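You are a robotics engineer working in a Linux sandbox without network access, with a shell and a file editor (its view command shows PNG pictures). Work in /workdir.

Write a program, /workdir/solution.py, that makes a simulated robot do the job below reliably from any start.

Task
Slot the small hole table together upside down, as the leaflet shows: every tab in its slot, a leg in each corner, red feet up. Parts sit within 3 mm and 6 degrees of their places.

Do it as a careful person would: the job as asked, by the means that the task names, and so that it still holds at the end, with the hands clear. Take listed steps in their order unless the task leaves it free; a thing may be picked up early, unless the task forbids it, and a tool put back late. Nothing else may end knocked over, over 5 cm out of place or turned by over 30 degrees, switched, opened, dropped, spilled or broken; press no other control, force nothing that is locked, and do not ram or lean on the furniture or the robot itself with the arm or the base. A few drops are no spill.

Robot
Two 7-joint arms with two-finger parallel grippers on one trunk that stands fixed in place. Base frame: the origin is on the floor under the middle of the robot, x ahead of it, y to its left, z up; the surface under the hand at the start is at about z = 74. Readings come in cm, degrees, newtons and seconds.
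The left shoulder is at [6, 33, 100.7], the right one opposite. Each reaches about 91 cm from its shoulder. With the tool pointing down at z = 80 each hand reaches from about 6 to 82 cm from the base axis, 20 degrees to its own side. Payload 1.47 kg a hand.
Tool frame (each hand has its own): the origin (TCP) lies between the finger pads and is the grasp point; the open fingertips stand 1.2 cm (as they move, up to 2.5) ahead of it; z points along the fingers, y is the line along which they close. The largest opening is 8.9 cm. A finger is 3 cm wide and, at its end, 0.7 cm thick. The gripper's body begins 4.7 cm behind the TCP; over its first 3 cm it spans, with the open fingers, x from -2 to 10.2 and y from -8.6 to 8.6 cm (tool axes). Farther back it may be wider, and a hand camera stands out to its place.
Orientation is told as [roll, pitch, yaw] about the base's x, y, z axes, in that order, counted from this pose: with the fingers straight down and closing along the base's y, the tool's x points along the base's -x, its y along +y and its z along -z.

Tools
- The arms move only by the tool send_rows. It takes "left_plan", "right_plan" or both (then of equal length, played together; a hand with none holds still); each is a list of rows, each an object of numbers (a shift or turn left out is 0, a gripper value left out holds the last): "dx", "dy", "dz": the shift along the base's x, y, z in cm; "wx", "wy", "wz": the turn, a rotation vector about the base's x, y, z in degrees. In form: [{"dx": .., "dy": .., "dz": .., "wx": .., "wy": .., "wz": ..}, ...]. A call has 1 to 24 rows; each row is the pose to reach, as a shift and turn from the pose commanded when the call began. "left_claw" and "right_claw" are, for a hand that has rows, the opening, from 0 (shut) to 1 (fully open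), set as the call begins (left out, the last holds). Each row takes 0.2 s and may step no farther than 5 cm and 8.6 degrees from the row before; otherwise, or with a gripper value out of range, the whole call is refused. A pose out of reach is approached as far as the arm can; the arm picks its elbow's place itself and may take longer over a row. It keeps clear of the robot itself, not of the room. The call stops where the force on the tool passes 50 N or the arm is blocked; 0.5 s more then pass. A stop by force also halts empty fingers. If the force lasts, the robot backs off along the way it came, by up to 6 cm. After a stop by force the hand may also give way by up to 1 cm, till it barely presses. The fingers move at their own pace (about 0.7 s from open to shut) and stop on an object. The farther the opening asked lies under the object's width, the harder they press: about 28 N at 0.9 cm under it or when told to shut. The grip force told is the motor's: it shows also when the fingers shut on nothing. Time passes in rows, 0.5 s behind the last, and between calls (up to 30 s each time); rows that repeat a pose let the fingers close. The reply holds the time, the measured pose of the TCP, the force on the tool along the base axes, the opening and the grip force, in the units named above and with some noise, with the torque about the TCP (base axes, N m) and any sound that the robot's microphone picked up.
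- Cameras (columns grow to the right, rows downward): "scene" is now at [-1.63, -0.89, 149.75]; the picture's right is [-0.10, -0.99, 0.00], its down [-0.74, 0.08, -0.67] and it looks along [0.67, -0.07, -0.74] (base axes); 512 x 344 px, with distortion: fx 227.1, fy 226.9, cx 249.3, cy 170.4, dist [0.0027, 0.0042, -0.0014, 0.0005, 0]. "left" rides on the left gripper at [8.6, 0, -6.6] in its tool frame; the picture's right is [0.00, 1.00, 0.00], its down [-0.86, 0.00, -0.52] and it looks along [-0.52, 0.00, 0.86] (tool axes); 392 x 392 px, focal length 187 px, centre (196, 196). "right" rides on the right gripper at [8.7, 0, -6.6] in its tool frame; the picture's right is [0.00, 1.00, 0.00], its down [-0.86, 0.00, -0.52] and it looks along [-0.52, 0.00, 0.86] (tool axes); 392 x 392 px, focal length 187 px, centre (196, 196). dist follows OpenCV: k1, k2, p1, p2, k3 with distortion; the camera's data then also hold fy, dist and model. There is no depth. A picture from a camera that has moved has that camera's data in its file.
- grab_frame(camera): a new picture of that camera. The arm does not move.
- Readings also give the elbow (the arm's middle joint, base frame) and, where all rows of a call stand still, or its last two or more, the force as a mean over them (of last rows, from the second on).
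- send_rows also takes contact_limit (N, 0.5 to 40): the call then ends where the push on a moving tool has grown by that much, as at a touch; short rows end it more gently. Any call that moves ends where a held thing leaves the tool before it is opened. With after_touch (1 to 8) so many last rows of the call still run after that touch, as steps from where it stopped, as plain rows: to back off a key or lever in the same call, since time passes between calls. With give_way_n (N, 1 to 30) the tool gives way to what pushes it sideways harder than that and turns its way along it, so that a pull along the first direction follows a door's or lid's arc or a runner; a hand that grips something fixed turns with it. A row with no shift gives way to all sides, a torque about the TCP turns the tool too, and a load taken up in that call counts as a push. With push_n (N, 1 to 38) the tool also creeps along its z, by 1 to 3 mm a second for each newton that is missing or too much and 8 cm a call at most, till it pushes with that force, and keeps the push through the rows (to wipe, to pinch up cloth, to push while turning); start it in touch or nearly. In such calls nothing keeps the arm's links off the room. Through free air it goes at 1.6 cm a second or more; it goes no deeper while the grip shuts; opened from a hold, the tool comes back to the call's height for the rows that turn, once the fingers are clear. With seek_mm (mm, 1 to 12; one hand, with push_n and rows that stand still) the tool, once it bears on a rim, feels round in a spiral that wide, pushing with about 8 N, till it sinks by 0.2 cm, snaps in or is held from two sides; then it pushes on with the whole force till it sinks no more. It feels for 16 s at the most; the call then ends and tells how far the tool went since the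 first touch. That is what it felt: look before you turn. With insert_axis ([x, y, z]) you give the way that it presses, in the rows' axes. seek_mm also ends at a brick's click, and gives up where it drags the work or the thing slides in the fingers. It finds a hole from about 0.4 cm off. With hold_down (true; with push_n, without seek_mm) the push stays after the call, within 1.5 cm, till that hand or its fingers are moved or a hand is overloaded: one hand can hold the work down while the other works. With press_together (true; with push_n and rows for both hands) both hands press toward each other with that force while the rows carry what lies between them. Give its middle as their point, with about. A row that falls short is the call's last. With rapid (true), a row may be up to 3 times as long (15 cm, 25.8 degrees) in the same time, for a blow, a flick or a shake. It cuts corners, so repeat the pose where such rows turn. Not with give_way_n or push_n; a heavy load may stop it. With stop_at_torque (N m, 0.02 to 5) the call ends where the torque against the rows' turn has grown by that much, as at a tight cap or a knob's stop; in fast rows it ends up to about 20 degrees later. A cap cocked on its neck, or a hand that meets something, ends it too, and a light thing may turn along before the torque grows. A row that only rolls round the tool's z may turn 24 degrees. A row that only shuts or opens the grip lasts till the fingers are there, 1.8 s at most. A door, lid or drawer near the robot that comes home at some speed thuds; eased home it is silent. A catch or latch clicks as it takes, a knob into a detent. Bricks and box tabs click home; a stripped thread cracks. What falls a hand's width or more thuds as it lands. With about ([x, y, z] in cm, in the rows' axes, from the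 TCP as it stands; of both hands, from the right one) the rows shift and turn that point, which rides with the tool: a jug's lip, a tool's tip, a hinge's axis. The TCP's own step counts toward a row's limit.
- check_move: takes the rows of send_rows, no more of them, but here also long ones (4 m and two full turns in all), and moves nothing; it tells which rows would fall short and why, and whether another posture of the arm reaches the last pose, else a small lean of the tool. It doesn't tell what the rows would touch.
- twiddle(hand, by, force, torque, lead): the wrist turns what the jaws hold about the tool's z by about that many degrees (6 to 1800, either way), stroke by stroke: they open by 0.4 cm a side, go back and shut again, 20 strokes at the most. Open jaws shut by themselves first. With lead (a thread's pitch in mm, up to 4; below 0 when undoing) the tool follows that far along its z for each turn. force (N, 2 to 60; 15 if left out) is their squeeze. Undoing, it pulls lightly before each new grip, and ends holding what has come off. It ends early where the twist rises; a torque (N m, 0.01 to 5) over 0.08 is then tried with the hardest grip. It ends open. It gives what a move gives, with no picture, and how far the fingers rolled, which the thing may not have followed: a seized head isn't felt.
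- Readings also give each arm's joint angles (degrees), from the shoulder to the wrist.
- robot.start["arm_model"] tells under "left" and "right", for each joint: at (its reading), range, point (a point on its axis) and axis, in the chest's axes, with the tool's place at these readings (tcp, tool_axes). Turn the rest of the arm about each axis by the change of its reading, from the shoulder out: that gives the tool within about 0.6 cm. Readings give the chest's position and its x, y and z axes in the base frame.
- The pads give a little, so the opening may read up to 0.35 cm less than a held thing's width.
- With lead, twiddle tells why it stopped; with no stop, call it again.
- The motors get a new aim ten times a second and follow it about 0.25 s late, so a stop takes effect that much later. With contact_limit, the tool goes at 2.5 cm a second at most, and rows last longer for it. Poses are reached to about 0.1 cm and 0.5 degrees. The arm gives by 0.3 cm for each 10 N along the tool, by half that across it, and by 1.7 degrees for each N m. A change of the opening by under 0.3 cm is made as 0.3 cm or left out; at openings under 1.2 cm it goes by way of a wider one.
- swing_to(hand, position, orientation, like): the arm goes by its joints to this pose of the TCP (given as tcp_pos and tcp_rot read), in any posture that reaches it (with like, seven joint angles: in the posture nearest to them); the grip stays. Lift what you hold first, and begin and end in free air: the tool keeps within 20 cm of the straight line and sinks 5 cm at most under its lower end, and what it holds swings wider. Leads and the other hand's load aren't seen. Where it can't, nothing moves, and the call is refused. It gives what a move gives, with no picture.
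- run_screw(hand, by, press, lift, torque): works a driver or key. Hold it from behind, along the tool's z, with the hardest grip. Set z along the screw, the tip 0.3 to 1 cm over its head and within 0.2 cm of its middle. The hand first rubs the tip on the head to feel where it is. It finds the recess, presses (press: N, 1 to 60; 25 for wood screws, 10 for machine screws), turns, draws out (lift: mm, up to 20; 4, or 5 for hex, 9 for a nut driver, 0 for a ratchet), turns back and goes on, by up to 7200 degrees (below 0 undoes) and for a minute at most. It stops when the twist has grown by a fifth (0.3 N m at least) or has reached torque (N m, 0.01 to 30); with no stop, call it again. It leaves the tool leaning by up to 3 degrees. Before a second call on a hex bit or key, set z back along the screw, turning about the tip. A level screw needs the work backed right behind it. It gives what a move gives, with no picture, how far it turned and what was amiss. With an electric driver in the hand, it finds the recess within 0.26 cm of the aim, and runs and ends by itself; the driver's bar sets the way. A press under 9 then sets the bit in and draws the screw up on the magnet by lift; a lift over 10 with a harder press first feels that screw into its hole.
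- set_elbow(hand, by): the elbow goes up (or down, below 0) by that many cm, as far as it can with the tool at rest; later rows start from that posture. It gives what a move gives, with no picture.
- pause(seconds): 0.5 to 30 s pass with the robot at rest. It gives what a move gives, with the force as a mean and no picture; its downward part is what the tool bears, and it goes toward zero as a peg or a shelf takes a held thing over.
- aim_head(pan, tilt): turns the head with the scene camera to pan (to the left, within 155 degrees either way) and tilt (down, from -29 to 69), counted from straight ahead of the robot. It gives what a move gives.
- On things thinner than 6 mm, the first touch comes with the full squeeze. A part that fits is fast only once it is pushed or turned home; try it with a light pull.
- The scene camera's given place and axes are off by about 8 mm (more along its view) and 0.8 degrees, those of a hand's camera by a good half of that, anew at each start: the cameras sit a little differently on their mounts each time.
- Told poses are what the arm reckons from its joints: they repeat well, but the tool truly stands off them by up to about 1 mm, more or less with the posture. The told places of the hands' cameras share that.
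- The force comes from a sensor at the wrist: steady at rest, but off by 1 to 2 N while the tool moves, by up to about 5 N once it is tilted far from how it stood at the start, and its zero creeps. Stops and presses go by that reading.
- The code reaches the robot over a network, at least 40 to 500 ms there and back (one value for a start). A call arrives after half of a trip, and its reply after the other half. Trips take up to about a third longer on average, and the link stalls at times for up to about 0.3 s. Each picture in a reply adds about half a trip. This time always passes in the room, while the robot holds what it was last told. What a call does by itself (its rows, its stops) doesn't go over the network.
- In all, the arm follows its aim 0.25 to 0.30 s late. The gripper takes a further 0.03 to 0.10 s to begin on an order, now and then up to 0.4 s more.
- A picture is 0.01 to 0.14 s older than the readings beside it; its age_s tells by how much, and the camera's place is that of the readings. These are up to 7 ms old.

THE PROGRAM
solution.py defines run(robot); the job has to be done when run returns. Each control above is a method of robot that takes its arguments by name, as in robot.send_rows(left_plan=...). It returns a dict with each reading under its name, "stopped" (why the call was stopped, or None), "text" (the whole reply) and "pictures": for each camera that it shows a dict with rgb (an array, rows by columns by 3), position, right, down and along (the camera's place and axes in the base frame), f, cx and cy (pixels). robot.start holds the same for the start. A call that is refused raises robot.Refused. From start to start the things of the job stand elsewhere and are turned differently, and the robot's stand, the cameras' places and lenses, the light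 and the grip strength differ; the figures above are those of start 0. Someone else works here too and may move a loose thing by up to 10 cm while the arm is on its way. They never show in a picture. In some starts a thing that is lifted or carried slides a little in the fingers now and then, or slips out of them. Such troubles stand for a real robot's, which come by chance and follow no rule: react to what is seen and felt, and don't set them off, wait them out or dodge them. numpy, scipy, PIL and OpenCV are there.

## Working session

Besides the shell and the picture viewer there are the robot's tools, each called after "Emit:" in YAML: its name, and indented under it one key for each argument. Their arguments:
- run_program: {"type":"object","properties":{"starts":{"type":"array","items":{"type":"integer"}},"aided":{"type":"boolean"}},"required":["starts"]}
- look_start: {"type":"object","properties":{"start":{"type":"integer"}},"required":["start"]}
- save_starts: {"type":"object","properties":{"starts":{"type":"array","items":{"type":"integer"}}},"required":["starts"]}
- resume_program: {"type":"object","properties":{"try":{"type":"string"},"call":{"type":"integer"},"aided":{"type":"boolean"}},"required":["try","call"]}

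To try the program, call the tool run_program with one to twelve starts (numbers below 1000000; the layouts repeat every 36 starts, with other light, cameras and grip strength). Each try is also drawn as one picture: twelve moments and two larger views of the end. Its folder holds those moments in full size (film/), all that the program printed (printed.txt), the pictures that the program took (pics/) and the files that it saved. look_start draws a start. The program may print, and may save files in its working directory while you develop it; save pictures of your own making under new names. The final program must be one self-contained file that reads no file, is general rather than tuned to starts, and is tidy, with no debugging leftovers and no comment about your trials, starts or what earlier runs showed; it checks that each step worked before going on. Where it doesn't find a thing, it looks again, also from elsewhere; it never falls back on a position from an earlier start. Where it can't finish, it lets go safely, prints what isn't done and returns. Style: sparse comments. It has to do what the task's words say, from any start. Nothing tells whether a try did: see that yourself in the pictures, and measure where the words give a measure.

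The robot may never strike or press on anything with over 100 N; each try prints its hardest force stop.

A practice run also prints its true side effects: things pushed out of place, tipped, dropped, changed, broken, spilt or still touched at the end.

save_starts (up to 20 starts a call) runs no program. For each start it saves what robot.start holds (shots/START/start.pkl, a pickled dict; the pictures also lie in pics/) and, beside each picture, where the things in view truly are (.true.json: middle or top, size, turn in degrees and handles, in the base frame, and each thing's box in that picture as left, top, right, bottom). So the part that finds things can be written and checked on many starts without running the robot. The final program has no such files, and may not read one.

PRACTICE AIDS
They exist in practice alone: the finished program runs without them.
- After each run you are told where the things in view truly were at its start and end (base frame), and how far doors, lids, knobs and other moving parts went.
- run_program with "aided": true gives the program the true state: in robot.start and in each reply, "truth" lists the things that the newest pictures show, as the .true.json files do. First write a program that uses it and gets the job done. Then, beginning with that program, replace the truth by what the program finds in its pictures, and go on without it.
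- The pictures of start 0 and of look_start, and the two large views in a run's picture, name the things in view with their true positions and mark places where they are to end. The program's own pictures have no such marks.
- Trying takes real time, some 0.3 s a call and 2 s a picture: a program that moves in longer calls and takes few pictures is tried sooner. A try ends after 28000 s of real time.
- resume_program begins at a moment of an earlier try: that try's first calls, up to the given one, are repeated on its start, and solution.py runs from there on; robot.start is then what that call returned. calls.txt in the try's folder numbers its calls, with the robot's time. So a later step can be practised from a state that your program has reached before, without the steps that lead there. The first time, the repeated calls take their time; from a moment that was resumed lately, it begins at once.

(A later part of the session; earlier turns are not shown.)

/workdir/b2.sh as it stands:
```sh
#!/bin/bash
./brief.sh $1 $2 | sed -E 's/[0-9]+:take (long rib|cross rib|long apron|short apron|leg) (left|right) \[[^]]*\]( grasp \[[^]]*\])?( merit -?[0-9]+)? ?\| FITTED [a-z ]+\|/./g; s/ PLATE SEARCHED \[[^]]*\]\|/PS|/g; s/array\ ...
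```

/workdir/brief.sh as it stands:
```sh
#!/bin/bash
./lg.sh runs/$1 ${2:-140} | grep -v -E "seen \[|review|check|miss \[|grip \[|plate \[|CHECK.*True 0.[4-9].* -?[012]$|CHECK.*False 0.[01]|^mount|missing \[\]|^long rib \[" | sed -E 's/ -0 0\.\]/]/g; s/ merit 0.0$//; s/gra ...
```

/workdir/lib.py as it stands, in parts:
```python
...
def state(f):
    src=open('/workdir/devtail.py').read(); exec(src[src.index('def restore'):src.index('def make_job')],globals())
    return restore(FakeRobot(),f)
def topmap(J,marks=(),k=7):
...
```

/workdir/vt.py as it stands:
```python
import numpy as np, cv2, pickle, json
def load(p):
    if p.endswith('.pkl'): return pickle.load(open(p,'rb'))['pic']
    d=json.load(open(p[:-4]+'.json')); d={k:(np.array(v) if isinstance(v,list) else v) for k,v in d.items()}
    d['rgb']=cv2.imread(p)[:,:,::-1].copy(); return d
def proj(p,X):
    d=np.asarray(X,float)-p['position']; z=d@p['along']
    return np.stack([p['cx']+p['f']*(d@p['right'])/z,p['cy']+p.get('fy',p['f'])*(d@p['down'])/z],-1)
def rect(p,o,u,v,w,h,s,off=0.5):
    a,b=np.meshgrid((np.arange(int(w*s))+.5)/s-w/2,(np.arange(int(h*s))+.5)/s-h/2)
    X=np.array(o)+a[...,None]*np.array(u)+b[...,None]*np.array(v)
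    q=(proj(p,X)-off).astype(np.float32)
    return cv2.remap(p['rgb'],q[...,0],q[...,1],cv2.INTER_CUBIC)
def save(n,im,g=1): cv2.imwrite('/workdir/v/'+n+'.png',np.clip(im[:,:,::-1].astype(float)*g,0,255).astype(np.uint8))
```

Emit:
run_program:
  starts: [2029,2033,2038,2039,2040,2041,2042,2043,2044,2045,2046,2047]

```text
start 2029: the program ran to its end; ended at 798 s after 526 calls; force stops 0; side effects: none; picture: runs/047_start2029/film.png
truly, at the start (base frame, cm): slotted hole plate middle [63.6, 5.4, 74.3], turned 96.0 degrees; long rib middle [62.0, 32.6, 76.9], turned 0.0 degrees; long apron middle [62.0, 29.2, 76.9], turned 0.0 degrees; long rib middle [62.0, 25.8, 76.9], turned 0.0 degrees; long apron middle [62.0, 22.4, 76.9], turned 0.0 degrees; cross rib middle [62.0, -13.4, 76.9], turned 0.0 degrees; short apron middle [62.0, -16.8, 76.9], turned 0.0 degrees; cross rib middle [62.0, -20.2, 76.9], turned 0.0 degrees; short apron middle [62.0, -23.6, 76.9], turned 0.0 degrees; square tube leg middle [76.8, -30.0, 79.5], turned -6.0 degrees; square tube leg middle [46.4, -28.1, 79.5], turned 6.0 degrees; square tube leg middle [45.0, 13.8, 79.5], turned -105.0 degrees; square tube leg middle [46.0, -7.0, 79.5], turned 121.0 degrees; knurled nut middle [52.6, -53.0, 74.8], turned -90.0 degrees; pipe flange middle [60.4, -52.0, 74.9], turned -90.0 degrees; blue plug middle [59.7, 49.3, 74.8], turned -90.0 degrees
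truly, at the end (base frame, cm): slotted hole plate middle [63.6, 5.4, 74.3], turned 96.0 degrees; long rib middle [68.5, 6.0, 76.6], turned -84.0 degrees; long apron middle [54.1, 4.4, 76.6], turned -84.0 degrees; long rib middle [58.6, 4.9, 76.6], turned -84.0 degrees; long apron middle [73.0, 6.4, 76.6], turned -84.0 degrees; cross rib middle [64.4, -2.0, 76.6], turned 6.0 degrees; short apron middle [62.3, 17.3, 76.6], turned 6.0 degrees; cross rib middle [62.8, 12.9, 76.6], turned 6.0 degrees; short apron middle [64.9, -6.5, 76.6], turned 6.0 degrees; square tube leg middle [55.3, 14.4, 80.1], turned 6.0 degrees; square tube leg middle [57.3, -5.1, 80.1], turned 96.0 degrees; square tube leg middle [71.8, -3.5, 80.1], turned -84.0 degrees; square tube leg middle [69.7, 15.9, 80.1], turned 96.0 degrees; blue hose middle [48.5, 54.6, 74.5]; knurled nut middle [52.6, -53.0, 74.8], turned -90.0 degrees; knurled nut middle [52.6, -60.0, 74.8], turned -90.0 degrees
Setback: a leg slipped out of the fingers
The table is assembled.

start 2033: the program ran to its end; ended at 1007 s after 656 calls; force stops 0; side effects: none; picture: runs/047_start2033/film.png
truly, at the start (base frame, cm): slotted hole plate middle [67.8, 10.8, 74.3], turned -1.0 degrees; long rib middle [67.0, 37.6, 76.9], turned 0.0 degrees; long apron middle [67.0, 34.2, 76.9], turned 0.0 degrees; long rib middle [67.0, 30.8, 76.9], turned 0.0 degrees; long apron middle [67.0, 27.4, 76.9], turned 0.0 degrees; cross rib middle [67.0, -8.4, 76.9], turned 0.0 degrees; short apron middle [67.0, -11.8, 76.9], turned 0.0 degrees; cross rib middle [67.0, -15.2, 76.9], turned 0.0 degrees; short apron middle [67.0, -18.6, 76.9], turned 0.0 degrees; square tube leg middle [90.3, -21.5, 79.5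], turned -76.0 degrees; square tube leg middle [64.0, -24.7, 79.5], turned -50.0 degrees; square tube leg middle [50.6, -16.6, 79.5], turned -81.0 degrees; square tube leg middle [50.4, -8.4, 79.5], turned -142.0 degrees; blue hose middle [53.5, 59.6, 74.5]; knurled nut middle [57.6, -55.0, 74.8], turned -90.0 degrees; branch saddle middle [64.6, -55.0, 75.5], turned -90.0 degrees
truly, at the end (base frame, cm): slotted hole plate middle [61.4, 11.9, 74.3], turned -2.0 degrees; long rib middle [61.2, 6.9, 76.6], turned -2.0 degrees; long apron middle [61.1, 2.4, 76.6], turned -2.0 degrees; long rib middle [61.6, 16.9, 76.6], turned -2.0 degrees; long apron middle [61.8, 21.4, 76.6], turned -2.0 degrees; cross rib middle [68.9, 11.6, 76.6], turned -92.0 degrees; short apron middle [73.4, 11.5, 76.6], turned -92.0 degrees; cross rib middle [53.9, 12.3, 76.6], turned 88.0 degrees; short apron middle [49.4, 12.4, 76.6], turned 88.0 degrees; square tube leg middle [51.5, 5.1, 80.1], turned -92.0 degrees; square tube leg middle [51.9, 19.5, 80.1], turned 88.0 degrees; square tube leg middle [71.4, 18.8, 80.1], turned -2.0 degrees; square tube leg middle [70.8, 4.3, 80.1], turned -2.0 degrees; knurled nut middle [57.6, -48.0, 74.8], turned -90.0 degrees; blue hose middle [53.5, 59.6, 74.5]; knurled nut middle [57.6, -55.0, 74.8], turned -90.0 degrees
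The table is assembled.

start 2038: the program ran to its end; ended at 934 s after 585 calls; force stops 0; side effects: none; picture: runs/047_start2038/film.png
truly, at the start (base frame, cm): slotted hole plate middle [71.9, -1.7, 74.3], turned -77.0 degrees; long rib middle [72.0, 27.6, 76.9], turned 0.0 degrees; long apron middle [72.0, 24.2, 76.9], turned 0.0 degrees; long rib middle [72.0, 20.8, 76.9], turned 0.0 degrees; long apron middle [72.0, 17.4, 76.9], turned 0.0 degrees; cross rib middle [72.0, -18.4, 76.9], turned 0.0 degrees; short apron middle [72.0, -21.8, 76.9], turned 0.0 degrees; cross rib middle [72.0, -25.2, 76.9], turned 0.0 degrees; short apron middle [72.0, -28.6, 76.9], turned 0.0 degrees; square tube leg middle [54.1, -31.5, 79.5], turned 158.0 degrees; square tube leg middle [57.6, -24.5, 79.5], turned 170.0 degrees; square tube leg middle [54.9, 8.3, 79.5], turned 107.0 degrees; square tube leg middle [54.6, -2.5, 79.5], turned 164.0 degrees; blue hose middle [58.5, 49.6, 74.5]
truly, at the end (base frame, cm): slotted hole plate middle [62.2, -1.4, 74.3], turned -76.0 degrees; long rib middle [57.4, -2.6, 76.6], turned -76.0 degrees; long apron middle [53.0, -3.7, 76.6], turned -76.0 degrees; long rib middle [67.1, -0.2, 76.6], turned -76.0 degrees; long apron middle [71.5, 0.9, 76.6], turned -76.0 degrees; cross rib middle [64.0, -8.7, 76.6], turned 14.0 degrees; short apron middle [59.3, 10.3, 76.6], turned 14.0 degrees; cross rib middle [60.4, 5.9, 76.6], turned 14.0 degrees; short apron middle [65.2, -13.1, 76.6], turned 14.0 degrees; square tube leg middle [71.6, -9.1, 80.1], turned -166.0 degrees; square tube leg middle [52.8, 6.3, 80.1], turned 104.0 degrees; square tube leg middle [66.9, 9.8, 80.1], turned 104.0 degrees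; square tube leg middle [57.5, -12.6, 80.1], turned -166.0 degrees; blue hose middle [58.5, 49.6, 74.5]
The table is assembled.

start 2039: the program ran to its end; ended at 1081 s after 696 calls; force stops 0; side effects: none; picture: runs/047_start2039/film.png
truly, at the start (base frame, cm): slotted hole plate middle [61.8, 11.1, 74.3], turned 8.0 degrees; long rib middle [62.0, 42.6, 76.9], turned 0.0 degrees; long apron middle [62.0, 39.2, 76.9], turned 0.0 degrees; long rib middle [62.0, 35.8, 76.9], turned 0.0 degrees; long apron middle [62.0, 32.4, 76.9], turned 0.0 degrees; cross rib middle [62.0, -3.4, 76.9], turned 0.0 degrees; short apron middle [62.0, -6.8, 76.9], turned 0.0 degrees; cross rib middle [62.0, -10.2, 76.9], turned 0.0 degrees; short apron middle [62.0, -13.6, 76.9], turned 0.0 degrees; square tube leg middle [50.8, -17.9, 79.5], turned 109.0 degrees; square tube leg middle [59.0, -22.6, 79.5], turned -18.0 degrees; square tube leg middle [43.0, -0.5, 79.5], turned -131.0 degrees; square tube leg middle [43.7, 27.5, 79.5], turned -17.0 degrees
truly, at the end (base frame, cm): slotted hole plate middle [61.8, 11.1, 74.3], turned 8.0 degrees; long rib middle [62.5, 6.1, 76.6], turned 8.0 degrees; long apron middle [60.4, 20.5, 76.6], turned 8.0 degrees; long rib middle [61.1, 16.0, 76.6], turned 8.0 degrees; long apron middle [63.1, 1.7, 76.6], turned -172.0 degrees; cross rib middle [54.4, 10.0, 76.6], turned -82.0 degrees; short apron middle [73.7, 12.8, 76.6], turned -82.0 degrees; cross rib middle [69.2, 12.1, 76.6], turned -82.0 degrees; short apron middle [49.9, 9.4, 76.6], turned -82.0 degrees; square tube leg middle [70.5, 19.6, 80.1], turned 98.0 degrees; square tube leg middle [53.1, 2.5, 80.1], turned 8.0 degrees; square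 tube leg middle [51.1, 16.9, 80.1], turned -82.0 degrees; square tube leg middle [72.6, 5.2, 80.1], turned 98.0 degrees; knurled nut middle [52.6, -50.0, 74.8], turned -90.0 degrees; knurled nut middle [52.6, -43.0, 74.8], turned -90.0 degrees; blue hose middle [48.5, 64.5, 74.5]
Setback: a long apron slipped out of the fingers
Setback: a long apron slipped out of the fingers
Setback: a leg slipped out of the fingers
The table is assembled.

start 2040: the program ran to its end; ended at 830 s after 522 calls; force stops 0; side effects: none; picture: runs/047_start2040/film.png
truly, at the start (base frame, cm): slotted hole plate middle [62.9, 5.5, 74.3], turned -84.0 degrees; long rib middle [62.0, 32.6, 76.9], turned 0.0 degrees; long apron middle [62.0, 29.2, 76.9], turned 0.0 degrees; long rib middle [62.0, 25.8, 76.9], turned 0.0 degrees; long apron middle [62.0, 22.4, 76.9], turned 0.0 degrees; cross rib middle [62.0, -13.4, 76.9], turned 0.0 degrees; short apron middle [62.0, -16.8, 76.9], turned 0.0 degrees; cross rib middle [62.0, -20.2, 76.9], turned 0.0 degrees; short apron middle [62.0, -23.6, 76.9], turned 0.0 degrees; square tube leg middle [47.8, -26.8, 79.5], turned 74.0 degrees; square tube leg middle [69.1, -29.8, 79.5], turned 134.0 degrees; square tube leg middle [41.5, -12.8, 79.5], turned 107.0 degrees; square tube leg middle [44.9, -1.4, 79.5], turned -13.0 degrees; knurled nut middle [52.6, -53.0, 74.8], turned -90.0 degrees
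truly, at the end (base frame, cm): slotted hole plate middle [62.9, 5.6, 74.3], turned -84.0 degrees; long rib middle [57.9, 5.0, 76.6], turned -84.0 degrees; long apron middle [72.4, 6.6, 76.6], turned -84.0 degrees; long rib middle [67.9, 6.1, 76.6], turned -84.0 degrees; long apron middle [53.4, 4.6, 76.6], turned -84.0 degrees; cross rib middle [63.7, -1.9, 76.6], turned 6.0 degrees; short apron middle [61.6, 17.5, 76.6], turned 6.0 degrees; cross rib middle [62.1, 13.0, 76.6], turned 6.0 degrees; short apron middle [64.1, -6.4, 76.6], turned 6.0 degrees; square tube leg middle [54.6, 14.6, 80.1], turned 96.0 degrees; square tube leg middle [71.1, -3.4, 80.1], turned -174.0 degrees; square tube leg middle [69.1, 16.0, 80.1], turned 96.0 degrees; square tube leg middle [56.7, -4.9, 80.1], turned 6.0 degrees; blue hose middle [48.5, 54.6, 74.5]; knurled nut middle [52.6, -53.0, 74.8], turned -90.0 degrees; knurled nut middle [52.6, -60.0, 74.8], turned -90.0 degrees
The table is assembled.

start 2041: the program ran to its end; ended at 887 s after 532 calls; force stops 0; side effects: none; picture: runs/047_start2041/film.png
truly, at the start (base frame, cm): slotted hole plate middle [67.0, 2.0, 74.3], turned -174.0 degrees; long rib middle [67.0, 27.6, 76.9], turned 0.0 degrees; long apron middle [67.0, 24.2, 76.9], turned 0.0 degrees; long rib middle [67.0, 20.8, 76.9], turned 0.0 degrees; long apron middle [67.0, 17.4, 76.9], turned 0.0 degrees; cross rib middle [67.0, -18.4, 76.9], turned 0.0 degrees; short apron middle [67.0, -21.8, 76.9], turned 0.0 degrees; cross rib middle [67.0, -25.2, 76.9], turned 0.0 degrees; short apron middle [67.0, -28.6, 76.9], turned 0.0 degrees; square tube leg middle [51.5, -28.0, 79.5], turned -156.0 degrees; square tube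 leg middle [79.8, -34.4, 79.5], turned -178.0 degrees; square tube leg middle [45.7, 14.2, 79.5], turned 150.0 degrees; square tube leg middle [71.1, -35.2, 79.5], turned 19.0 degrees
truly, at the end (base frame, cm): slotted hole plate middle [60.0, 0.2, 74.3], turned -172.0 degrees; long rib middle [60.7, -4.7, 76.6], turned 8.0 degrees; long apron middle [61.3, -9.2, 76.6], turned 8.0 degrees; long rib middle [59.3, 5.2, 76.6], turned 8.0 degrees; long apron middle [58.7, 9.6, 76.6], turned 8.0 degrees; cross rib middle [67.4, 1.3, 76.6], turned 98.0 degrees; short apron middle [48.1, -1.4, 76.6], turned 98.0 degrees; cross rib middle [52.6, -0.8, 76.6], turned 98.0 degrees; short apron middle [71.9, 1.9, 76.6], turned 98.0 degrees; square tube leg middle [49.4, 6.1, 80.1], turned -82.0 degrees; square tube leg middle [70.7, -5.6, 80.1], turned -172.0 degrees; square tube leg middle [68.6, 8.7, 80.1], turned -172.0 degrees; square tube leg middle [51.4, -8.3, 80.1], turned 98.0 degrees; blue hose middle [53.5, 49.6, 74.5]; knurled nut middle [57.6, -58.0, 74.8], turned -90.0 degrees
The table is assembled.

start 2042: the program ran to its end; ended at 951 s after 524 calls; force stops 0; side effects: none; picture: runs/047_start2042/film.png
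truly, at the start (base frame, cm): slotted hole plate middle [67.3, 6.2, 74.3], turned -85.0 degrees; long rib middle [67.0, 32.6, 76.9], turned 0.0 degrees; long apron middle [67.0, 29.2, 76.9], turned 0.0 degrees; long rib middle [67.0, 25.8, 76.9], turned 0.0 degrees; long apron middle [67.0, 22.4, 76.9], turned 0.0 degrees; cross rib middle [67.0, -13.4, 76.9], turned 0.0 degrees; short apron middle [67.0, -16.8, 76.9], turned 0.0 degrees; cross rib middle [67.0, -20.2, 76.9], turned 0.0 degrees; short apron middle [67.0, -23.6, 76.9], turned 0.0 degrees; square tube leg middle [51.7, -9.8, 79.5], turned 164.0 degrees; square tube leg middle [59.5, -31.8, 79.5], turned -22.0 degrees; square tube leg middle [49.2, 6.5, 79.5], turned -49.0 degrees; square tube leg middle [49.6, -20.7, 79.5], turned -59.0 degrees; knurled nut middle [57.6, -53.0, 74.8], turned -90.0 degrees; pipe flange middle [65.4, -52.0, 74.9], turned -90.0 degrees; stop peg middle [73.6, -52.5, 77.5], turned -90.0 degrees
truly, at the end (base frame, cm): slotted hole plate middle [67.4, 6.2, 74.3], turned -85.0 degrees; long rib middle [62.4, 5.8, 76.6], turned -85.0 degrees; long apron middle [76.9, 7.0, 76.6], turned -85.0 degrees; long rib middle [72.3, 6.6, 76.6], turned -85.0 degrees; long apron middle [57.9, 5.4, 76.6], turned -85.0 degrees; cross rib middle [68.0, -1.3, 76.6], turned 5.0 degrees; short apron middle [68.4, -5.8, 76.6], turned 5.0 degrees; cross rib middle [66.7, 13.7, 76.6], turned 5.0 degrees; short apron middle [66.4, 18.2, 76.6], turned 5.0 degrees; square tube leg middle [73.7, 16.6, 80.1], turned -85.0 degrees; square tube leg middle [75.4, -2.8, 80.1], turned 5.0 degrees; square tube leg middle [59.3, 15.4, 80.1], turned -85.0 degrees; square tube leg middle [61.0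, -4.2, 80.1], turned -86.0 degrees; blue hose middle [53.5, 54.6, 74.5]; knurled nut middle [57.6, -53.0, 74.8], turned -90.0 degrees; knurled nut middle [57.6, -60.0, 74.8], turned -90.0 degrees
The table is assembled.

start 2043: the program ran to its end; ended at 1381 s after 874 calls; force stops 0; side effects: ht leg3 on the floor; picture: runs/047_start2043/film.png
truly, at the start (base frame, cm): slotted hole plate middle [58.7, 8.5, 74.3], turned -85.0 degrees; long rib middle [57.0, 37.6, 76.9], turned 0.0 degrees; long apron middle [57.0, 34.2, 76.9], turned 0.0 degrees; long rib middle [57.0, 30.8, 76.9], turned 0.0 degrees; long apron middle [57.0, 27.4, 76.9], turned 0.0 degrees; cross rib middle [57.0, -8.4, 76.9], turned 0.0 degrees; short apron middle [57.0, -11.8, 76.9], turned 0.0 degrees; cross rib middle [57.0, -15.2, 76.9], turned 0.0 degrees; short apron middle [57.0, -18.6, 76.9], turned 0.0 degrees; square tube leg middle [43.1, -5.9, 79.5], turned 100.0 degrees; square tube leg middle [80.3, -24.0, 79.5], turned -13.0 degrees; square tube leg middle [42.8, 16.8, 79.5], turned -145.0 degrees; square tube leg middle [56.4, -24.2, 79.5], turned 124.0 degrees; knurled nut middle [47.6, -48.0, 74.8], turned -90.0 degrees; pipe flange middle [55.4, -47.0, 74.9], turned -90.0 degrees; stop peg middle [63.6, -47.5, 77.5], turned -90.0 degrees
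truly, at the end (base frame, cm): slotted hole plate middle [58.7, 8.5, 74.3], turned -85.0 degrees; long rib middle [53.8, 8.1, 76.6], turned -85.0 degrees; long apron middle [68.2, 9.3, 76.6], turned -85.0 degrees; long rib middle [63.7, 8.9, 76.6], turned -85.0 degrees; long apron middle [49.2, 7.8, 76.6], turned -85.0 degrees; cross rib middle [58.1, 16.0, 76.6], turned 5.0 degrees; short apron middle [59.7, -3.5, 76.6], turned 5.0 degrees; cross rib middle [59.4, 1.1, 76.6], turned 5.0 degrees; short apron middle [57.0, -18.6, 76.9], turned 0.0 degrees; square tube leg middle [43.1, -5.9, 79.5], turned 100.0 degrees; square tube leg middle [80.3, -24.0, 79.5], turned -13.0 degrees; square tube leg middle [42.8, 16.8, 79.5], turned -145.0 degrees; knurled nut middle [47.6, -48.0, 74.8], turned -90.0 degrees; knurled nut middle [47.6, -55.0, 74.8], turned -90.0 degrees; blue hose middle [43.5, 59.5, 74.5]; branch saddle middle [54.6, -55.0, 75.5], turned -90.0 degrees
Setback: a leg slipped out of the fingers
Not done: 1 x short apron, 4 x leg (a leg was not found).

start 2044: the program ran to its end; ended at 788 s after 515 calls; force stops 0; side effects: none; picture: runs/047_start2044/film.png
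truly, at the start (base frame, cm): slotted hole plate middle [65.8, 7.2, 74.3], turned -94.0 degrees; long rib middle [67.0, 37.6, 76.9], turned 0.0 degrees; long apron middle [67.0, 34.2, 76.9], turned 0.0 degrees; long rib middle [67.0, 30.8, 76.9], turned 0.0 degrees; long apron middle [67.0, 27.4, 76.9], turned 0.0 degrees; cross rib middle [67.0, -8.4, 76.9], turned 0.0 degrees; short apron middle [67.0, -11.8, 76.9], turned 0.0 degrees; cross rib middle [67.0, -15.2, 76.9], turned 0.0 degrees; short apron middle [67.0, -18.6, 76.9], turned 0.0 degrees; square tube leg middle [53.2, -10.8, 79.5], turned -94.0 degrees; square tube leg middle [67.9, -26.9, 79.5], turned -171.0 degrees; square tube leg middle [49.0, 16.2, 79.5], turned -95.0 degrees; square tube leg middle [52.6, -18.8, 79.5], turned -1.0 degrees; blue hose middle [53.5, 59.6, 74.5]; knurled nut middle [57.6, -55.0, 74.8], turned -90.0 degrees; knurled nut middle [57.6, -48.0, 74.8], turned -90.0 degrees
truly, at the end (base frame, cm): slotted hole plate middle [65.8, 7.2, 74.3], turned -94.0 degrees; long rib middle [60.8, 7.6, 76.6], turned -94.0 degrees; long apron middle [75.3, 6.5, 76.6], turned -94.0 degrees; long rib middle [70.8, 6.8, 76.6], turned -95.0 degrees; long apron middle [56.3, 7.9, 76.6], turned 86.0 degrees; cross rib middle [66.4, 14.7, 76.6], turned -4.0 degrees; short apron middle [66.7, 19.2, 76.6], turned -4.0 degrees; cross rib middle [65.2, -0.3, 76.6], turned -4.0 degrees; short apron middle [64.9, -4.8, 76.6], turned -4.0 degrees; square tube leg middle [59.4, 17.6, 80.1], turned -94.0 degrees; square tube leg middle [72.3, -3.1, 80.1], turned -95.0 degrees; square tube leg middle [73.8, 16.4, 80.1], turned -4.0 degrees; square tube leg middle [57.8, -2.0, 80.1], turned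 -4.0 degrees; knurled nut middle [57.6, -48.0, 74.8], turned -90.0 degrees; blue hose middle [53.5, 59.6, 74.5]; knurled nut middle [57.6, -55.0, 74.8], turned -90.0 degrees
The table is assembled.

start 2045: the program ran to its end; ended at 755 s after 518 calls; force stops 0; side effects: none; picture: runs/047_start2045/film.png
truly, at the start (base frame, cm): slotted hole plate middle [61.8, 11.8, 74.3], turned -9.0 degrees; long rib middle [62.0, 37.6, 76.9], turned 0.0 degrees; long apron middle [62.0, 34.2, 76.9], turned 0.0 degrees; long rib middle [62.0, 30.8, 76.9], turned 0.0 degrees; long apron middle [62.0, 27.4, 76.9], turned 0.0 degrees; cross rib middle [62.0, -8.4, 76.9], turned 0.0 degrees; short apron middle [62.0, -11.8, 76.9], turned 0.0 degrees; cross rib middle [62.0, -15.2, 76.9], turned 0.0 degrees; short apron middle [62.0, -18.6, 76.9], turned 0.0 degrees; square tube leg middle [51.0, -27.3, 79.5], turned -109.0 degrees; square tube leg middle [77.3, -25.7, 79.5], turned -68.0 degrees; square tube leg middle [42.8, 15.3, 79.5], turned -138.0 degrees; square tube leg middle [40.2, -3.7, 79.5], turned 148.0 degrees; knurled nut middle [52.6, -48.0, 74.8], turned -90.0 degrees; pipe flange middle [60.4, -47.0, 74.9], turned -90.0 degrees
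truly, at the end (base frame, cm): slotted hole plate middle [61.8, 11.8, 74.3], turned -9.0 degrees; long rib middle [62.5, 16.7, 76.6], turned -9.0 degrees; long apron middle [63.2, 21.2, 76.6], turned -9.0 degrees; long rib middle [61.1, 6.8, 76.6], turned -9.0 degrees; long apron middle [60.4, 2.4, 76.6], turned -9.0 degrees; cross rib middle [69.2, 10.6, 76.6], turned -98.0 degrees; short apron middle [73.7, 9.9, 76.6], turned -99.0 degrees; cross rib middle [54.4, 12.9, 76.6], turned -99.0 degrees; short apron middle [49.9, 13.6, 76.6], turned 81.0 degrees; square tube leg middle [53.2, 20.4, 80.1], turned -9.0 degrees; square tube leg middle [51.0, 6.1, 80.1], turned -99.0 degrees; square tube leg middle [72.5, 17.5, 80.1], turned -99.0 degrees; square tube leg middle [70.3, 3.0, 80.1], turned -98.0 degrees; knurled nut middle [52.6, -48.0, 74.8], turned -90.0 degrees; knurled nut middle [52.6, -55.0, 74.8], turned -90.0 degrees; blue hose middle [48.5, 59.6, 74.5]
The table is assembled.

start 2046: the program ran to its end; ended at 862 s after 569 calls; force stops 0; side effects: none; picture: runs/047_start2046/film.png
truly, at the start (base frame, cm): slotted hole plate middle [57.9, 9.0, 74.3], turned 0.0 degrees; long rib middle [57.0, 37.6, 76.9], turned 0.0 degrees; long apron middle [57.0, 34.2, 76.9], turned 0.0 degrees; long rib middle [57.0, 30.8, 76.9], turned 0.0 degrees; long apron middle [57.0, 27.4, 76.9], turned 0.0 degrees; cross rib middle [57.0, -8.4, 76.9], turned 0.0 degrees; short apron middle [57.0, -11.8, 76.9], turned 0.0 degrees; cross rib middle [57.0, -15.2, 76.9], turned 0.0 degrees; short apron middle [57.0, -18.6, 76.9], turned 0.0 degrees; square tube leg middle [40.0, -11.1, 79.5], turned -61.0 degrees; square tube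 leg middle [62.3, -24.2, 79.5], turned -86.0 degrees; square tube leg middle [39.3, -3.0, 79.5], turned -120.0 degrees; square tube leg middle [38.8, 11.7, 79.5], turned -87.0 degrees; stop peg middle [63.6, -47.5, 77.5], turned -90.0 degrees; pipe flange middle [55.4, -47.0, 74.9], turned -90.0 degrees; knurled nut middle [47.6, -48.0, 74.8], turned -90.0 degrees
truly, at the end (base frame, cm): slotted hole plate middle [57.9, 9.0, 74.3], turned 0.0 degrees; long rib middle [57.9, 4.0, 76.6], turned 0.0 degrees; long apron middle [57.9, -0.5, 76.6], turned 0.0 degrees; long rib middle [57.9, 14.0, 76.6], turned 0.0 degrees; long apron middle [57.8, 18.5, 76.6], turned 0.0 degrees; cross rib middle [50.4, 9.0, 76.6], turned -90.0 degrees; short apron middle [45.9, 8.9, 76.6], turned -90.0 degrees; cross rib middle [65.4, 9.1, 76.6], turned -90.0 degrees; short apron middle [69.9, 9.0, 76.6], turned -90.0 degrees; square tube leg middle [67.7, 16.4, 80.1], turned -90.0 degrees; square tube leg middle [48.0, 16.3, 80.1], turned 0.0 degrees; square tube leg middle [67.7, 1.7, 80.1], turned 0.0 degrees; square tube leg middle [48.2, 1.8, 80.1], turned -90.0 degrees; knurled nut middle [47.6, -48.0, 74.8], turned -90.0 degrees; knurled nut middle [47.6, -55.0, 74.8], turned -90.0 degrees; blue hose middle [43.5, 59.5, 74.5]
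Setback: a long rib slipped out of the fingers
The table is assembled.

start 2047: the program ran to its end; ended at 1011 s after 663 calls; force stops 0; side effects: none; picture: runs/047_start2047/film.png
truly, at the start (base frame, cm): slotted hole plate middle [70.2, 5.7, 74.3], turned -88.0 degrees; long rib middle [72.0, 32.6, 76.9], turned 0.0 degrees; long apron middle [72.0, 29.2, 76.9], turned 0.0 degrees; long rib middle [72.0, 25.8, 76.9], turned 0.0 degrees; long apron middle [72.0, 22.4, 76.9], turned 0.0 degrees; cross rib middle [72.0, -13.4, 76.9], turned 0.0 degrees; short apron middle [72.0, -16.8, 76.9], turned 0.0 degrees; cross rib middle [72.0, -20.2, 76.9], turned 0.0 degrees; short apron middle [72.0, -23.6, 76.9], turned 0.0 degrees; square tube leg middle [70.6, -30.0, 79.5], turned -92.0 degrees; square tube leg middle [93.3, -24.5, 79.5], turned -70.0 degrees; square tube leg middle [53.0, 23.3, 79.5], turned 61.0 degrees; square tube leg middle [52.7, 7.6, 79.5], turned -89.0 degrees; blue hose middle [58.5, 54.6, 74.5]; knurled nut middle [62.6, -53.0, 74.8], turned -90.0 degrees; pipe flange middle [70.4, -52.0, 74.9], turned -90.0 degrees
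truly, at the end (base frame, cm): slotted hole plate middle [69.2, 6.3, 74.3], turned -77.0 degrees; long rib middle [74.1, 7.4, 76.6], turned -77.0 degrees; long apron middle [59.9, 4.2, 76.6], turned -77.0 degrees; long rib middle [64.3, 5.2, 76.6], turned -77.0 degrees; long apron middle [78.5, 8.4, 76.6], turned -77.0 degrees; cross rib middle [67.6, 13.6, 76.6], turned 13.0 degrees; short apron middle [71.9, -5.5, 76.6], turned 13.0 degrees; cross rib middle [70.9, -1.0, 76.6], turned 13.0 degrees; short apron middle [66.6, 18.0, 76.6], turned 13.0 degrees; square tube leg middle [64.2, -4.8, 80.1], turned 13.0 degrees; square tube leg middle [95.0, -14.0, 76.0], turned -89.0 degrees; square tube leg middle [74.1, 17.4, 80.1], turned 103.0 degrees; square tube leg middle [60.0, 14.2, 80.1], turned -77.0 degrees; blue hose middle [58.5, 54.6, 74.5]; knurled nut middle [62.6, -53.0, 74.8], turned -90.0 degrees
Setback: a long rib slipped out of the fingers
Setback: the leg was no longer there
Setback: the fingers had no room at a leg
Setback: the fingers had no room at a leg
Setback: the fingers had no room at a leg
Setback: the fingers had no room at a leg
Not done: 1 x leg (dev: repeated the fingers had no room at a leg).
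```

```bash
cd /workdir; ./b2.sh 047_start2043 | cut -c1-1500; echo; ./b2.sh 047_start2047 | cut -c1-3000; echo; grep -n "^park at" -B2 -A14 runs/047_start2043/log.txt | cut -c1-200 | head -60
```

```text
.......312:park at [38 -27 85 90]|take leg right [56 -24 85 124] |TROUBLE a leg slipped out of the fingers| FOUND None| FOUND None| FOUND None| FOUND None| FOUND None| FOUND None| FOUND None| FOUND None| UNWIND right [36 21 -84 85 -158 -92 153]| FOUND None| FOUND None| FOUND None| CHECK leg False -0 0| FOUND None| FOUND None| FOUND None| FOUND None| FOUND None| FOUND None| FOUND None| UNWIND left [92 -26 -87 85 153 -94 -156]| FOUND None| FOUND None| FOUND None| FOUND None| FOUND None| FOUND None| FOUND None| FOUND None| FOUND None| FOUND None| FOUND None| FOUND None| FOUND None| FOUND None| FOUND None| FOUND None| FOUND None| FOUND None| FOUND None| FOUND None| FOUND None| FOUND None| FOUND None| FOUND None| FOUND None| FOUND None| FOUND None| FOUND None| FOUND None| FOUND None| FOUND None| FOUND None| FOUND None| FOUND None| FOUND None| FOUND None|GAVE UP a leg was not found|

47:take long rib left [71 32 79 -179] |TROUBLE a long rib slipped out of the fingers| FOUND ('long rib', [71, 32, 79, 0, 0 , -0.])|.PS| CHECK long rib True 0 8|112:STRAIGHTEN long rib 18|....296:park at [54 31 85 90]|take leg left [52 7 84 90] |..391:park at [54 -34 85 135]|take leg right [70 -29 85 86] |...512:take leg right [54 -34 85 135] | RETRY| FITTED leg|573:RESCUE leg [93 -24 85 19]|park at [86 -14 85 180]|take leg right [93 -24 85 -160] grasp [0 0 -3 0 75 0.] merit -3|588:take leg right [86 -14 85 180] grasp [0 0 -1 0 45 0.] merit -2|TROUBLE the leg was no longer there| FOUND ('leg', [100, -13, 76, 90 , 0 , 90.])|605:RESCUE leg [100 -13 76 90 0 90.]|TROUBLE the fingers had no room at a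 leg|618:RESCUE leg [100 -13 76 90 0 90.]|TROUBLE the fingers had no room at a leg| UNWIND right [92 -24 -90 85 155 -93 -159]|632:RESCUE leg [100 -13 76 90 0 90.]|TROUBLE the fingers had no room at a leg|645:RESCUE leg [100 -13 76 90 0 90.]|TROUBLE the fingers had no room at a leg|658:RESCUE leg [100 -13 76 90 0 90.]|GAVE UP dev: repeated the fingers had no room at a leg|

184-   CHECK short apron True 0.65 0
185-== call 312
186:park at [ 38.68 -27.52  85.    90.    -0.     0.  ]
187-take leg right [ 56.3  -24.25  85.   124.98  -0.     0.  ] grasp [ 0.   0.  -1.4  0.  15.   0. ] merit 0.0
188-   seen [-0.05  0.02 -0.   -0.13 -0.    0.  ] 0.76 55
189-   seen [ 0.01 -0.05 -0.   -1.76 -0.    0.  ] 0.71 51
190-   gripped -0.7 [ 56.28 -24.25  83.6  124.6   14.8    0.  ] F [ 0.6 -0.4 -0.4] T [ 0.08  0.02 -0.01] w 4.0 
191-   gripped -0.7 [ 56.28 -24.25  83.6  124.6   14.8    0.  ] F [ 0.6 -0.4 -0.4] T [ 0.08  0.02 -0.01] w 4.0 
192-TROUBLE a leg slipped out of the fingers
193-   plate [58.66  8.43 74.65 94.56] 0.83 739
194-   FOUND None
195-   plate [58.66  8.47 74.64 94.55] 0.81 245
196-   FOUND None
197-   plate [58.68  8.44 74.65 94.56] 0.78 1436
198-   review short apron [-0.03 -0.02  0.02 -0.01 -0.    0.  ] 0.8 601
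199-   FOUND None
200-   plate [58.68  8.48 74.61 94.55] 0.8 2767
```

View /workdir/runs/047_start2043/film.png

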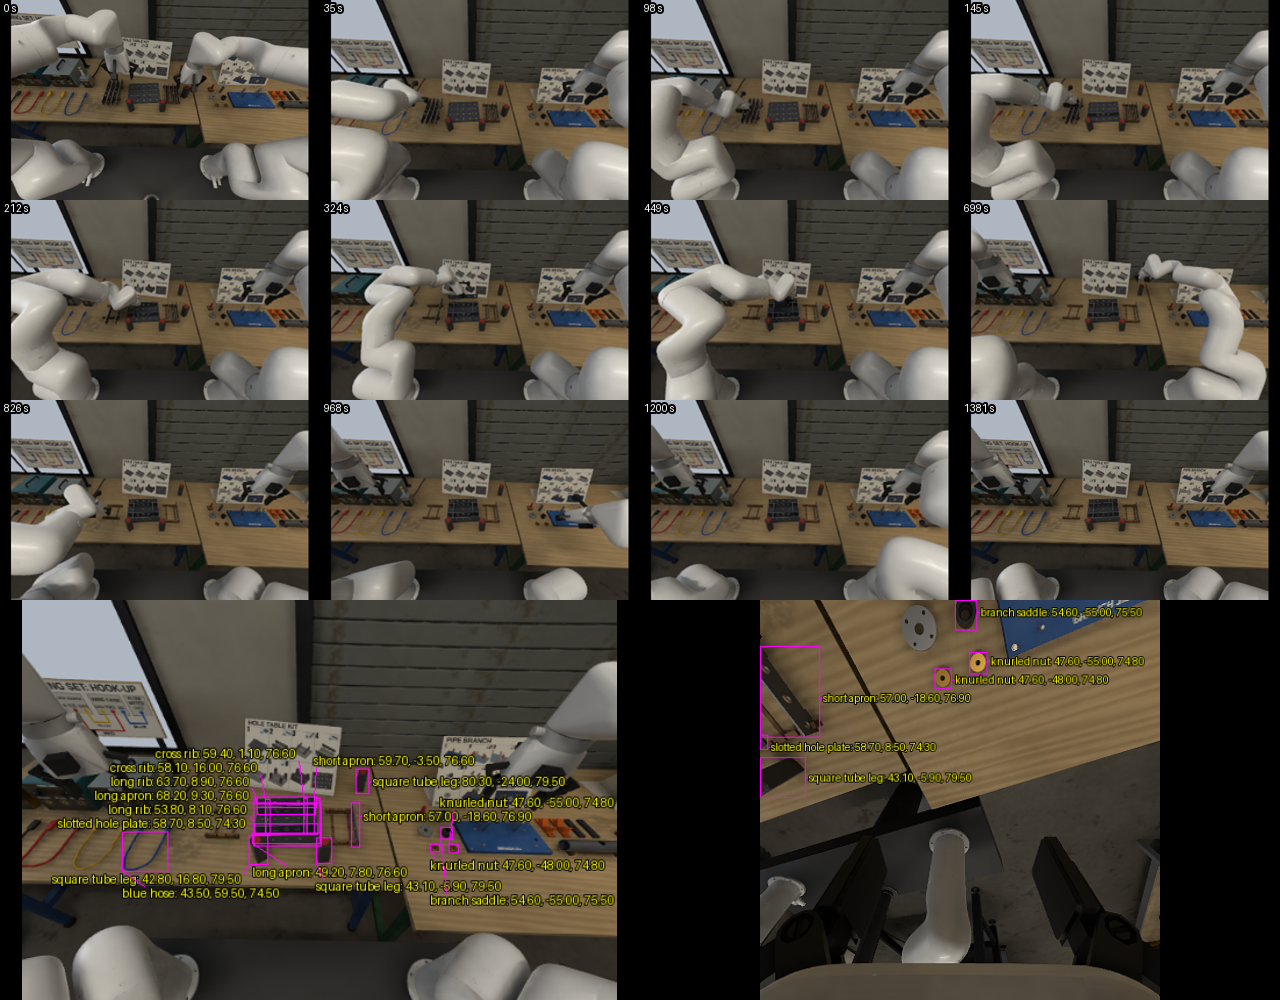

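```bash
cd /workdir && sed -n '313,330p' runs/047_start2043/calls.txt | tr '\n' ';'; echo; cat > q12.py <<'E'
from lib import *
ims=[]
for f in sys.argv[1:]:
    r,c=f.split(':'); J=state(f'runs/{r}/state{int(c):04d}.pkl'); ims.append(topmap(J,k=7))
save('a',np.hstack(ims))
E
python3 q12.py 047_start2043:312 047_start2047:588; grep -n "== call 573" -A32 runs/047_start2047/log.txt | cut -c1-220
```

```text
313 449.4 s send_rows;314 452.6 s send_rows;315 455.5 s send_rows;316 456.6 s send_rows;317 457.7 s pause;318 457.8 s grab_frame;319 461.1 s send_rows;320 462.2 s pause;321 462.3 s grab_frame;322 463.6 s send_rows;323 465.3 s send_rows;324 466.5 s send_rows;325 468.5 s send_rows;326 469.7 s send_rows;327 471.6 s send_rows;328 474.9 s send_rows;329 474.9 s grab_frame;330 476.6 s send_rows;
351:== call 573
352-RESCUE leg [ 93.14 -24.31  85.    19.3   -0.     0.  ]
353-park at [ 86.16 -14.24  85.   180.    -0.     0.  ]
354-take leg right [  93.14  -24.31   85.   -160.7    -0.      0.  ] grasp [ 0.9  0.  -3.   0.  75.   0. ] merit -3.3
355-   seen [-0.14  0.1   0.   -1.72 -0.    0.  ] 0.44 32
356-   seen [ 0.11  0.03 -0.    3.15 -0.    0.  ] 0.49 35
357-   gripped 0.5 [  92.49  -24.67   81.96 -160.8    75.3     1.4 ] F [ 0.3 -0.3 -0.4] T [0.01 0.   0.  ] w 3.99 
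358-   gripped 0.5 [  92.49  -24.67   81.96 -160.8    75.3     1.4 ] F [ 0.3 -0.3 -0.4] T [0.01 0.   0.  ] w 3.99 
359-   down [ 85.9  -14.11  86.95 176.2   76.7   -3.5 ] F [ 0.2  0.2 -3.2] T [-0.04 -0.01 -0.05] w 3.99 stopped in row 12 (right hand): the arm was blocked (hand on something outside); the commanded pose is now the
360-== call 588
361-take leg right [ 86.16 -14.24  85.   180.    -0.     0.  ] grasp [ 0.   0.  -1.4  0.  45.   0. ] merit -2.1
362-   seen [ 0.05 -0.    0.   -1.22 -0.    0.  ] 0.0 4
363-TROUBLE the leg was no longer there
364-   plate [ 69.12   6.3   74.61 102.91] 0.72 1551
365-   review leg [-0.14  0.33  0.01  5.62 -0.    0.  ] 0.0 25
366-   FOUND ('leg', array([100.41, -13.91,  76.04,  90.6 ,   0.  ,  90.  ]), 0.66, 0.3)
367-== call 605
368-RESCUE leg [100.41 -13.91  76.04  90.6    0.    90.  ]
369-TROUBLE the fingers had no room at a leg
370-   plate [ 69.12   6.35  74.6  102.86] 0.73 2357
371-== call 618
372-RESCUE leg [100.41 -13.91  76.04  90.6    0.    90.  ]
373-TROUBLE the fingers had no room at a leg
374-   UNWIND right [  92.9  -24.4  -90.8   85.5  155.6  -93.7 -159.8]
375-   plate [ 69.11   6.38  74.61 102.85] 0.8 2816
376-== call 632
377-RESCUE leg [100.41 -13.91  76.04  90.6    0.    90.  ]
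378-TROUBLE the fingers had no room at a leg
379-   plate [ 69.11   6.39  74.57 102.83] 0.8 2039
380-== call 645
381-RESCUE leg [100.41 -13.91  76.04  90.6    0.    90.  ]
382-TROUBLE the fingers had no room at a leg
383-   plate [ 69.13   6.4   74.56 102.83] 0.83 1989
```

View /workdir/v/a.png

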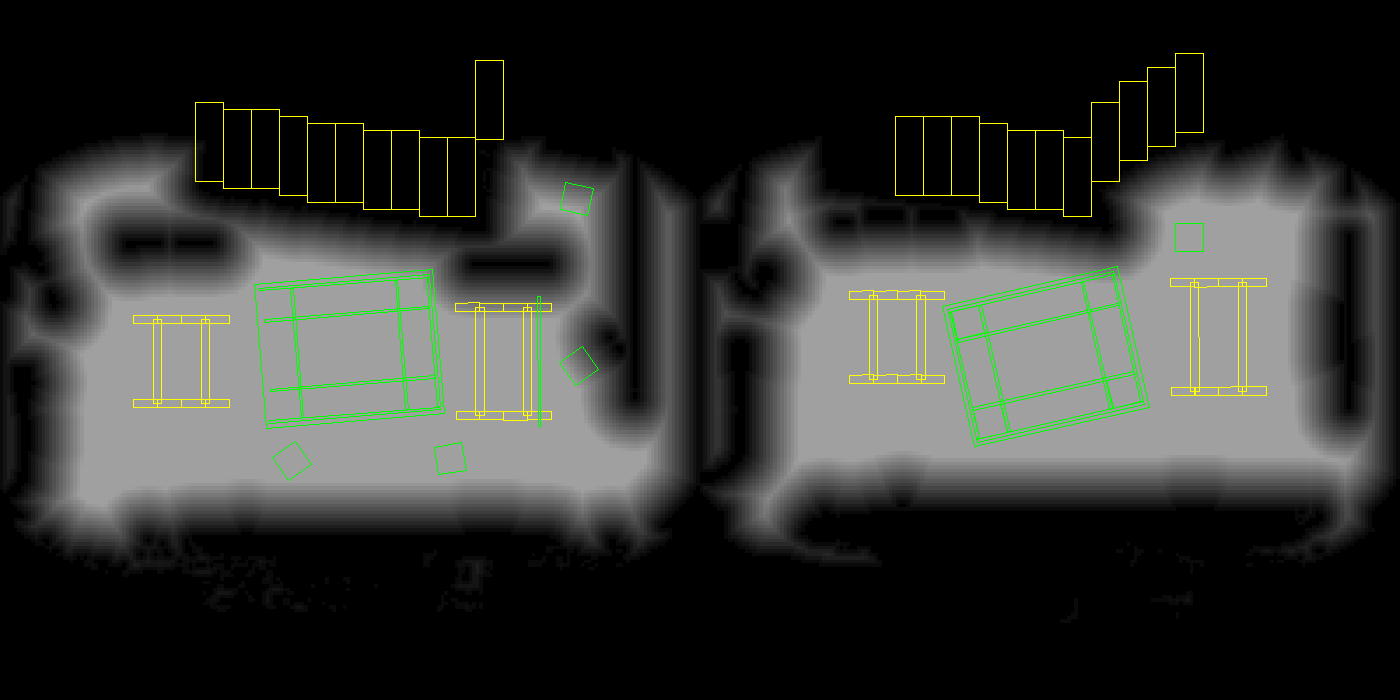

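```bash
cd /workdir && grep -n "== call 512" -A75 runs/047_start2047/log.txt | cut -c1-190 | head -64; sed -n '573,590p' runs/047_start2047/calls.txt | tr '\n' ';'; ls runs/047_start2047/film
```

```text
299:== call 512
300-take leg right [ 54.16 -34.24  85.   135.    -0.     0.  ] grasp [ 0.   0.  -1.4  0.  15.   0. ] merit 0.0
301-   seen [ 0.01  0.04  0.   -1.37 -0.    0.  ] 0.76 55
302-   seen [ 0.03  0.01 -0.   -0.1  -0.    0.  ] 0.68 49
303-   gripped 0.9 [ 54.11 -34.23  83.64 133.5   15.1    0.1 ] F [-1.4 -0.2  0.5] T [ 0.01  0.01 -0.01] w 3.99 
304-   gripped 0.9 [ 54.11 -34.23  83.64 133.5   15.1    0.1 ] F [-1.4 -0.2  0.5] T [ 0.01  0.01 -0.01] w 3.99 
305-   grip [ 0.06 -0.04 -0.05 -0.04  0.17 -0.07] 0.56 40
306-   plate [ 69.15   6.3   74.61 102.71] 0.81 759
307-   miss [-0.05 -0.11 -0.1   0.23  0.27  0.03]
308-   down [  65.06   -3.5    88.75 -167.1    15.2     0.1 ] F [ 0.1  0.1 -1.8] T [ 0.   -0.02 -0.01] w 3.99 stopped in row 15 (right hand): the force on the tool changed by as much as was 
309-   SAG -0.05
310-   grip [ 0.1   0.01  0.04 -0.09  1.    0.03] 0.51 37
311-   plate [ 69.12   6.31  74.62 102.72] 0.76 701
312-   miss [0.05 0.01 0.01 0.12 1.17 0.05]
313-      [-0.02  0.01  5.23  0.07  0.17 -0.14] F [ 0.25 -0.26  0.2 ] aim 5.2 
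314-      [-0.05  0.05  4.81  0.05 -0.03  0.35] F [0.43 0.11 0.4 ] aim 4.75 
315-      [-0.08  0.01  4.25  0.05 -0.03  0.35] F [ 0.2  -0.04 -0.1 ] aim 4.25 
316-      [-0.11  0.02  0.48  0.07 -0.23  0.25] F [1.23 0.44 5.8 ] aim 0.15 
317-      [-0.09 -0.03  0.47  0.1  -0.03  0.15] F [0.07 0.29 5.8 ] aim 0.15 
318-      [-0.   -0.02  0.48  0.07 -0.13  0.25] F [0.38 0.32 6.1 ] aim 0.15 
319-      [-0.13 -0.03  0.47 -0.03 -0.03  0.25] F [2.36 0.9  6.6 ] aim 0.15 
320-      [-0.08 -0.03  0.46  0.6  -0.03  0.15] F [1.87 1.01 6.5 ] aim 0.15 
321-      [-0.05 -0.01  0.47 -0.5  -0.03  0.15] F [1.  0.8 6.5] aim 0.15 
322-      [ 0.09 -0.02  0.48  0.02  0.17  0.05] F [-1.26  0.8   6.  ] aim 0.15 
323-      [-0.16 -0.01  0.49 -0.   -0.23  0.15] F [3.06 0.85 7.2 ] aim 0.15 
324-      [0.   0.02 0.47 0.5  0.27 0.15] F [-0.83  0.39  6.4 ] aim 0.15 
325-      [-0.13  0.02  0.48 -0.5   0.07  0.15] F [2.05 0.46 6.5 ] aim 0.15 
326-      [ 0.01 -0.06  0.45 -0.5   0.17  0.15] F [0.85 0.12 6.4 ] aim 0.15 
327-      [-0.13 -0.03  0.46  0.4   0.17  0.15] F [2.   0.68 6.5 ] aim 0.15 
328-      [ 0.11  0.01  0.47 -0.18  0.47  0.05] F [-2.28 -0.1   5.6 ] aim 0.15 
329-      [-0.25 -0.04  0.46  0.02 -0.23  0.06] F [2.18 0.12 7.4 ] aim 0.15 
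330-   RETRY
331-   grip [-0.03 -0.03 -0.52  0.21 -0.3  -0.13] 0.58 42
332-   plate [ 69.12   6.33  74.59 102.73] 0.8 746
333-   miss [ 0.08  0.03 -0.48  0.2  -0.43  0.02]
334-   grip [ 0.03 -0.   -0.02  0.1   0.15  0.1 ] 0.62 45
335-   plate [ 69.11   6.33  74.6  102.74] 0.79 748
336-   miss [-0.03  0.03 -0.01  0.26  0.22  0.22]
337-   down [  65.17   -3.63   89.17 -167.1    14.4     0.3 ] F [ 0.  -0.2 -2.1] T [ 0.06 -0.07 -0.01] w 3.99 stopped in row 15 (right hand): the force on the tool changed by as much as was 
338-   SAG -0.08
339-   grip [-0.03  0.01 -0.04  0.25 -0.24 -0.13] 0.65 47
340-   plate [ 69.11   6.33  74.61 102.74] 0.79 719
341-   miss [ 0.04 -0.   -0.03  0.04 -0.52 -0.01]
342-      [-0.05  0.08  5.2   0.01 -0.02  0.09] F [-0.1   0.02  0.  ] aim 5.2 
343-      [-0.02  0.03  4.72  0.01 -0.02  0.09] F [-0.12 -0.08 -0.2 ] aim 4.75 
344-      [ 0.01  0.03  4.18  0.01 -0.02  0.09] F [-0.04 -0.2  -0.1 ] aim 4.25 
345-      [-0.02  0.03  0.11  0.01 -0.02  0.09] F [-0.02 -0.1   0.3 ] aim 0.15 
346-      [-0.02  0.03 -0.06  0.01 -0.02  0.09] F [ 0.08 -0.12  1.1 ] aim -0.1 
347-      [-0.04  0.02 -0.06  0.04 -0.02 -0.01] F [ 1.15 -0.36  5.3 ] aim -0.31 
348-   FITTED leg
349-   plate [ 69.11   6.3   74.61 102.77] 0.79 684
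350-   CHECK leg True 0.71 0
351-== call 573
352-RESCUE leg [ 93.14 -24.31  85.    19.3   -0.     0.  ]
353-park at [ 86.16 -14.24  85.   180.    -0.     0.  ]
354-take leg right [  93.14  -24.31   85.   -160.7    -0.      0.  ] grasp [ 0.9  0.  -3.   0.  75.   0. ] merit -3.3
355-   seen [-0.14  0.1   0.   -1.72 -0.    0.  ] 0.44 32
356-   seen [ 0.11  0.03 -0.    3.15 -0.    0.  ] 0.49 35
357-   gripped 0.5 [  92.49  -24.67   81.96 -160.8    75.3     1.4 ] F [ 0.3 -0.3 -0.4] T [0.01 0.   0.  ] w 3.99 
358-   gripped 0.5 [  92.49  -24.67   81.96 -160.8    75.3     1.4 ] F [ 0.3 -0.3 -0.4] T [0.01 0.   0.  ] w 3.99 
359-   down [ 85.9  -14.11  86.95 176.2   76.7   -3.5 ] F [ 0.2  0.2 -3.2] T [-0.04 -0.01 -0.05] w 3.99 stopped in row 12 (right hand): the arm was blocked (hand on something outside); the c
360-== call 588
361-take leg right [ 86.16 -14.24  85.   180.    -0.     0.  ] grasp [ 0.   0.  -1.4  0.  45.   0. ] merit -2.1
362-   seen [ 0.05 -0.    0.   -1.22 -0.    0.  ] 0.0 4
573 873.1 s grab_frame;574 876.8 s send_rows;575 878.5 s send_rows;576 879.6 s pause;577 879.7 s grab_frame;578 883.1 s send_rows;579 884.2 s pause;580 884.3 s grab_frame;581 886.0 s send_rows;582 887.6 s send_rows;583 888.8 s send_rows;584 890.4 s send_rows;585 891.5 s send_rows;586 894.4 s send_rows;587 895.5 s send_rows;588 897.1 s send_rows;589 901.2 s send_rows;590 904.8 s send_rows;00_0s.png
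01_35s.png
02_89s.png
03_129s.png
04_183s.png
05_255s.png
06_350s.png
07_479s.png
08_662s.png
09_773s.png
10_905s.png
11_1011s.png
```

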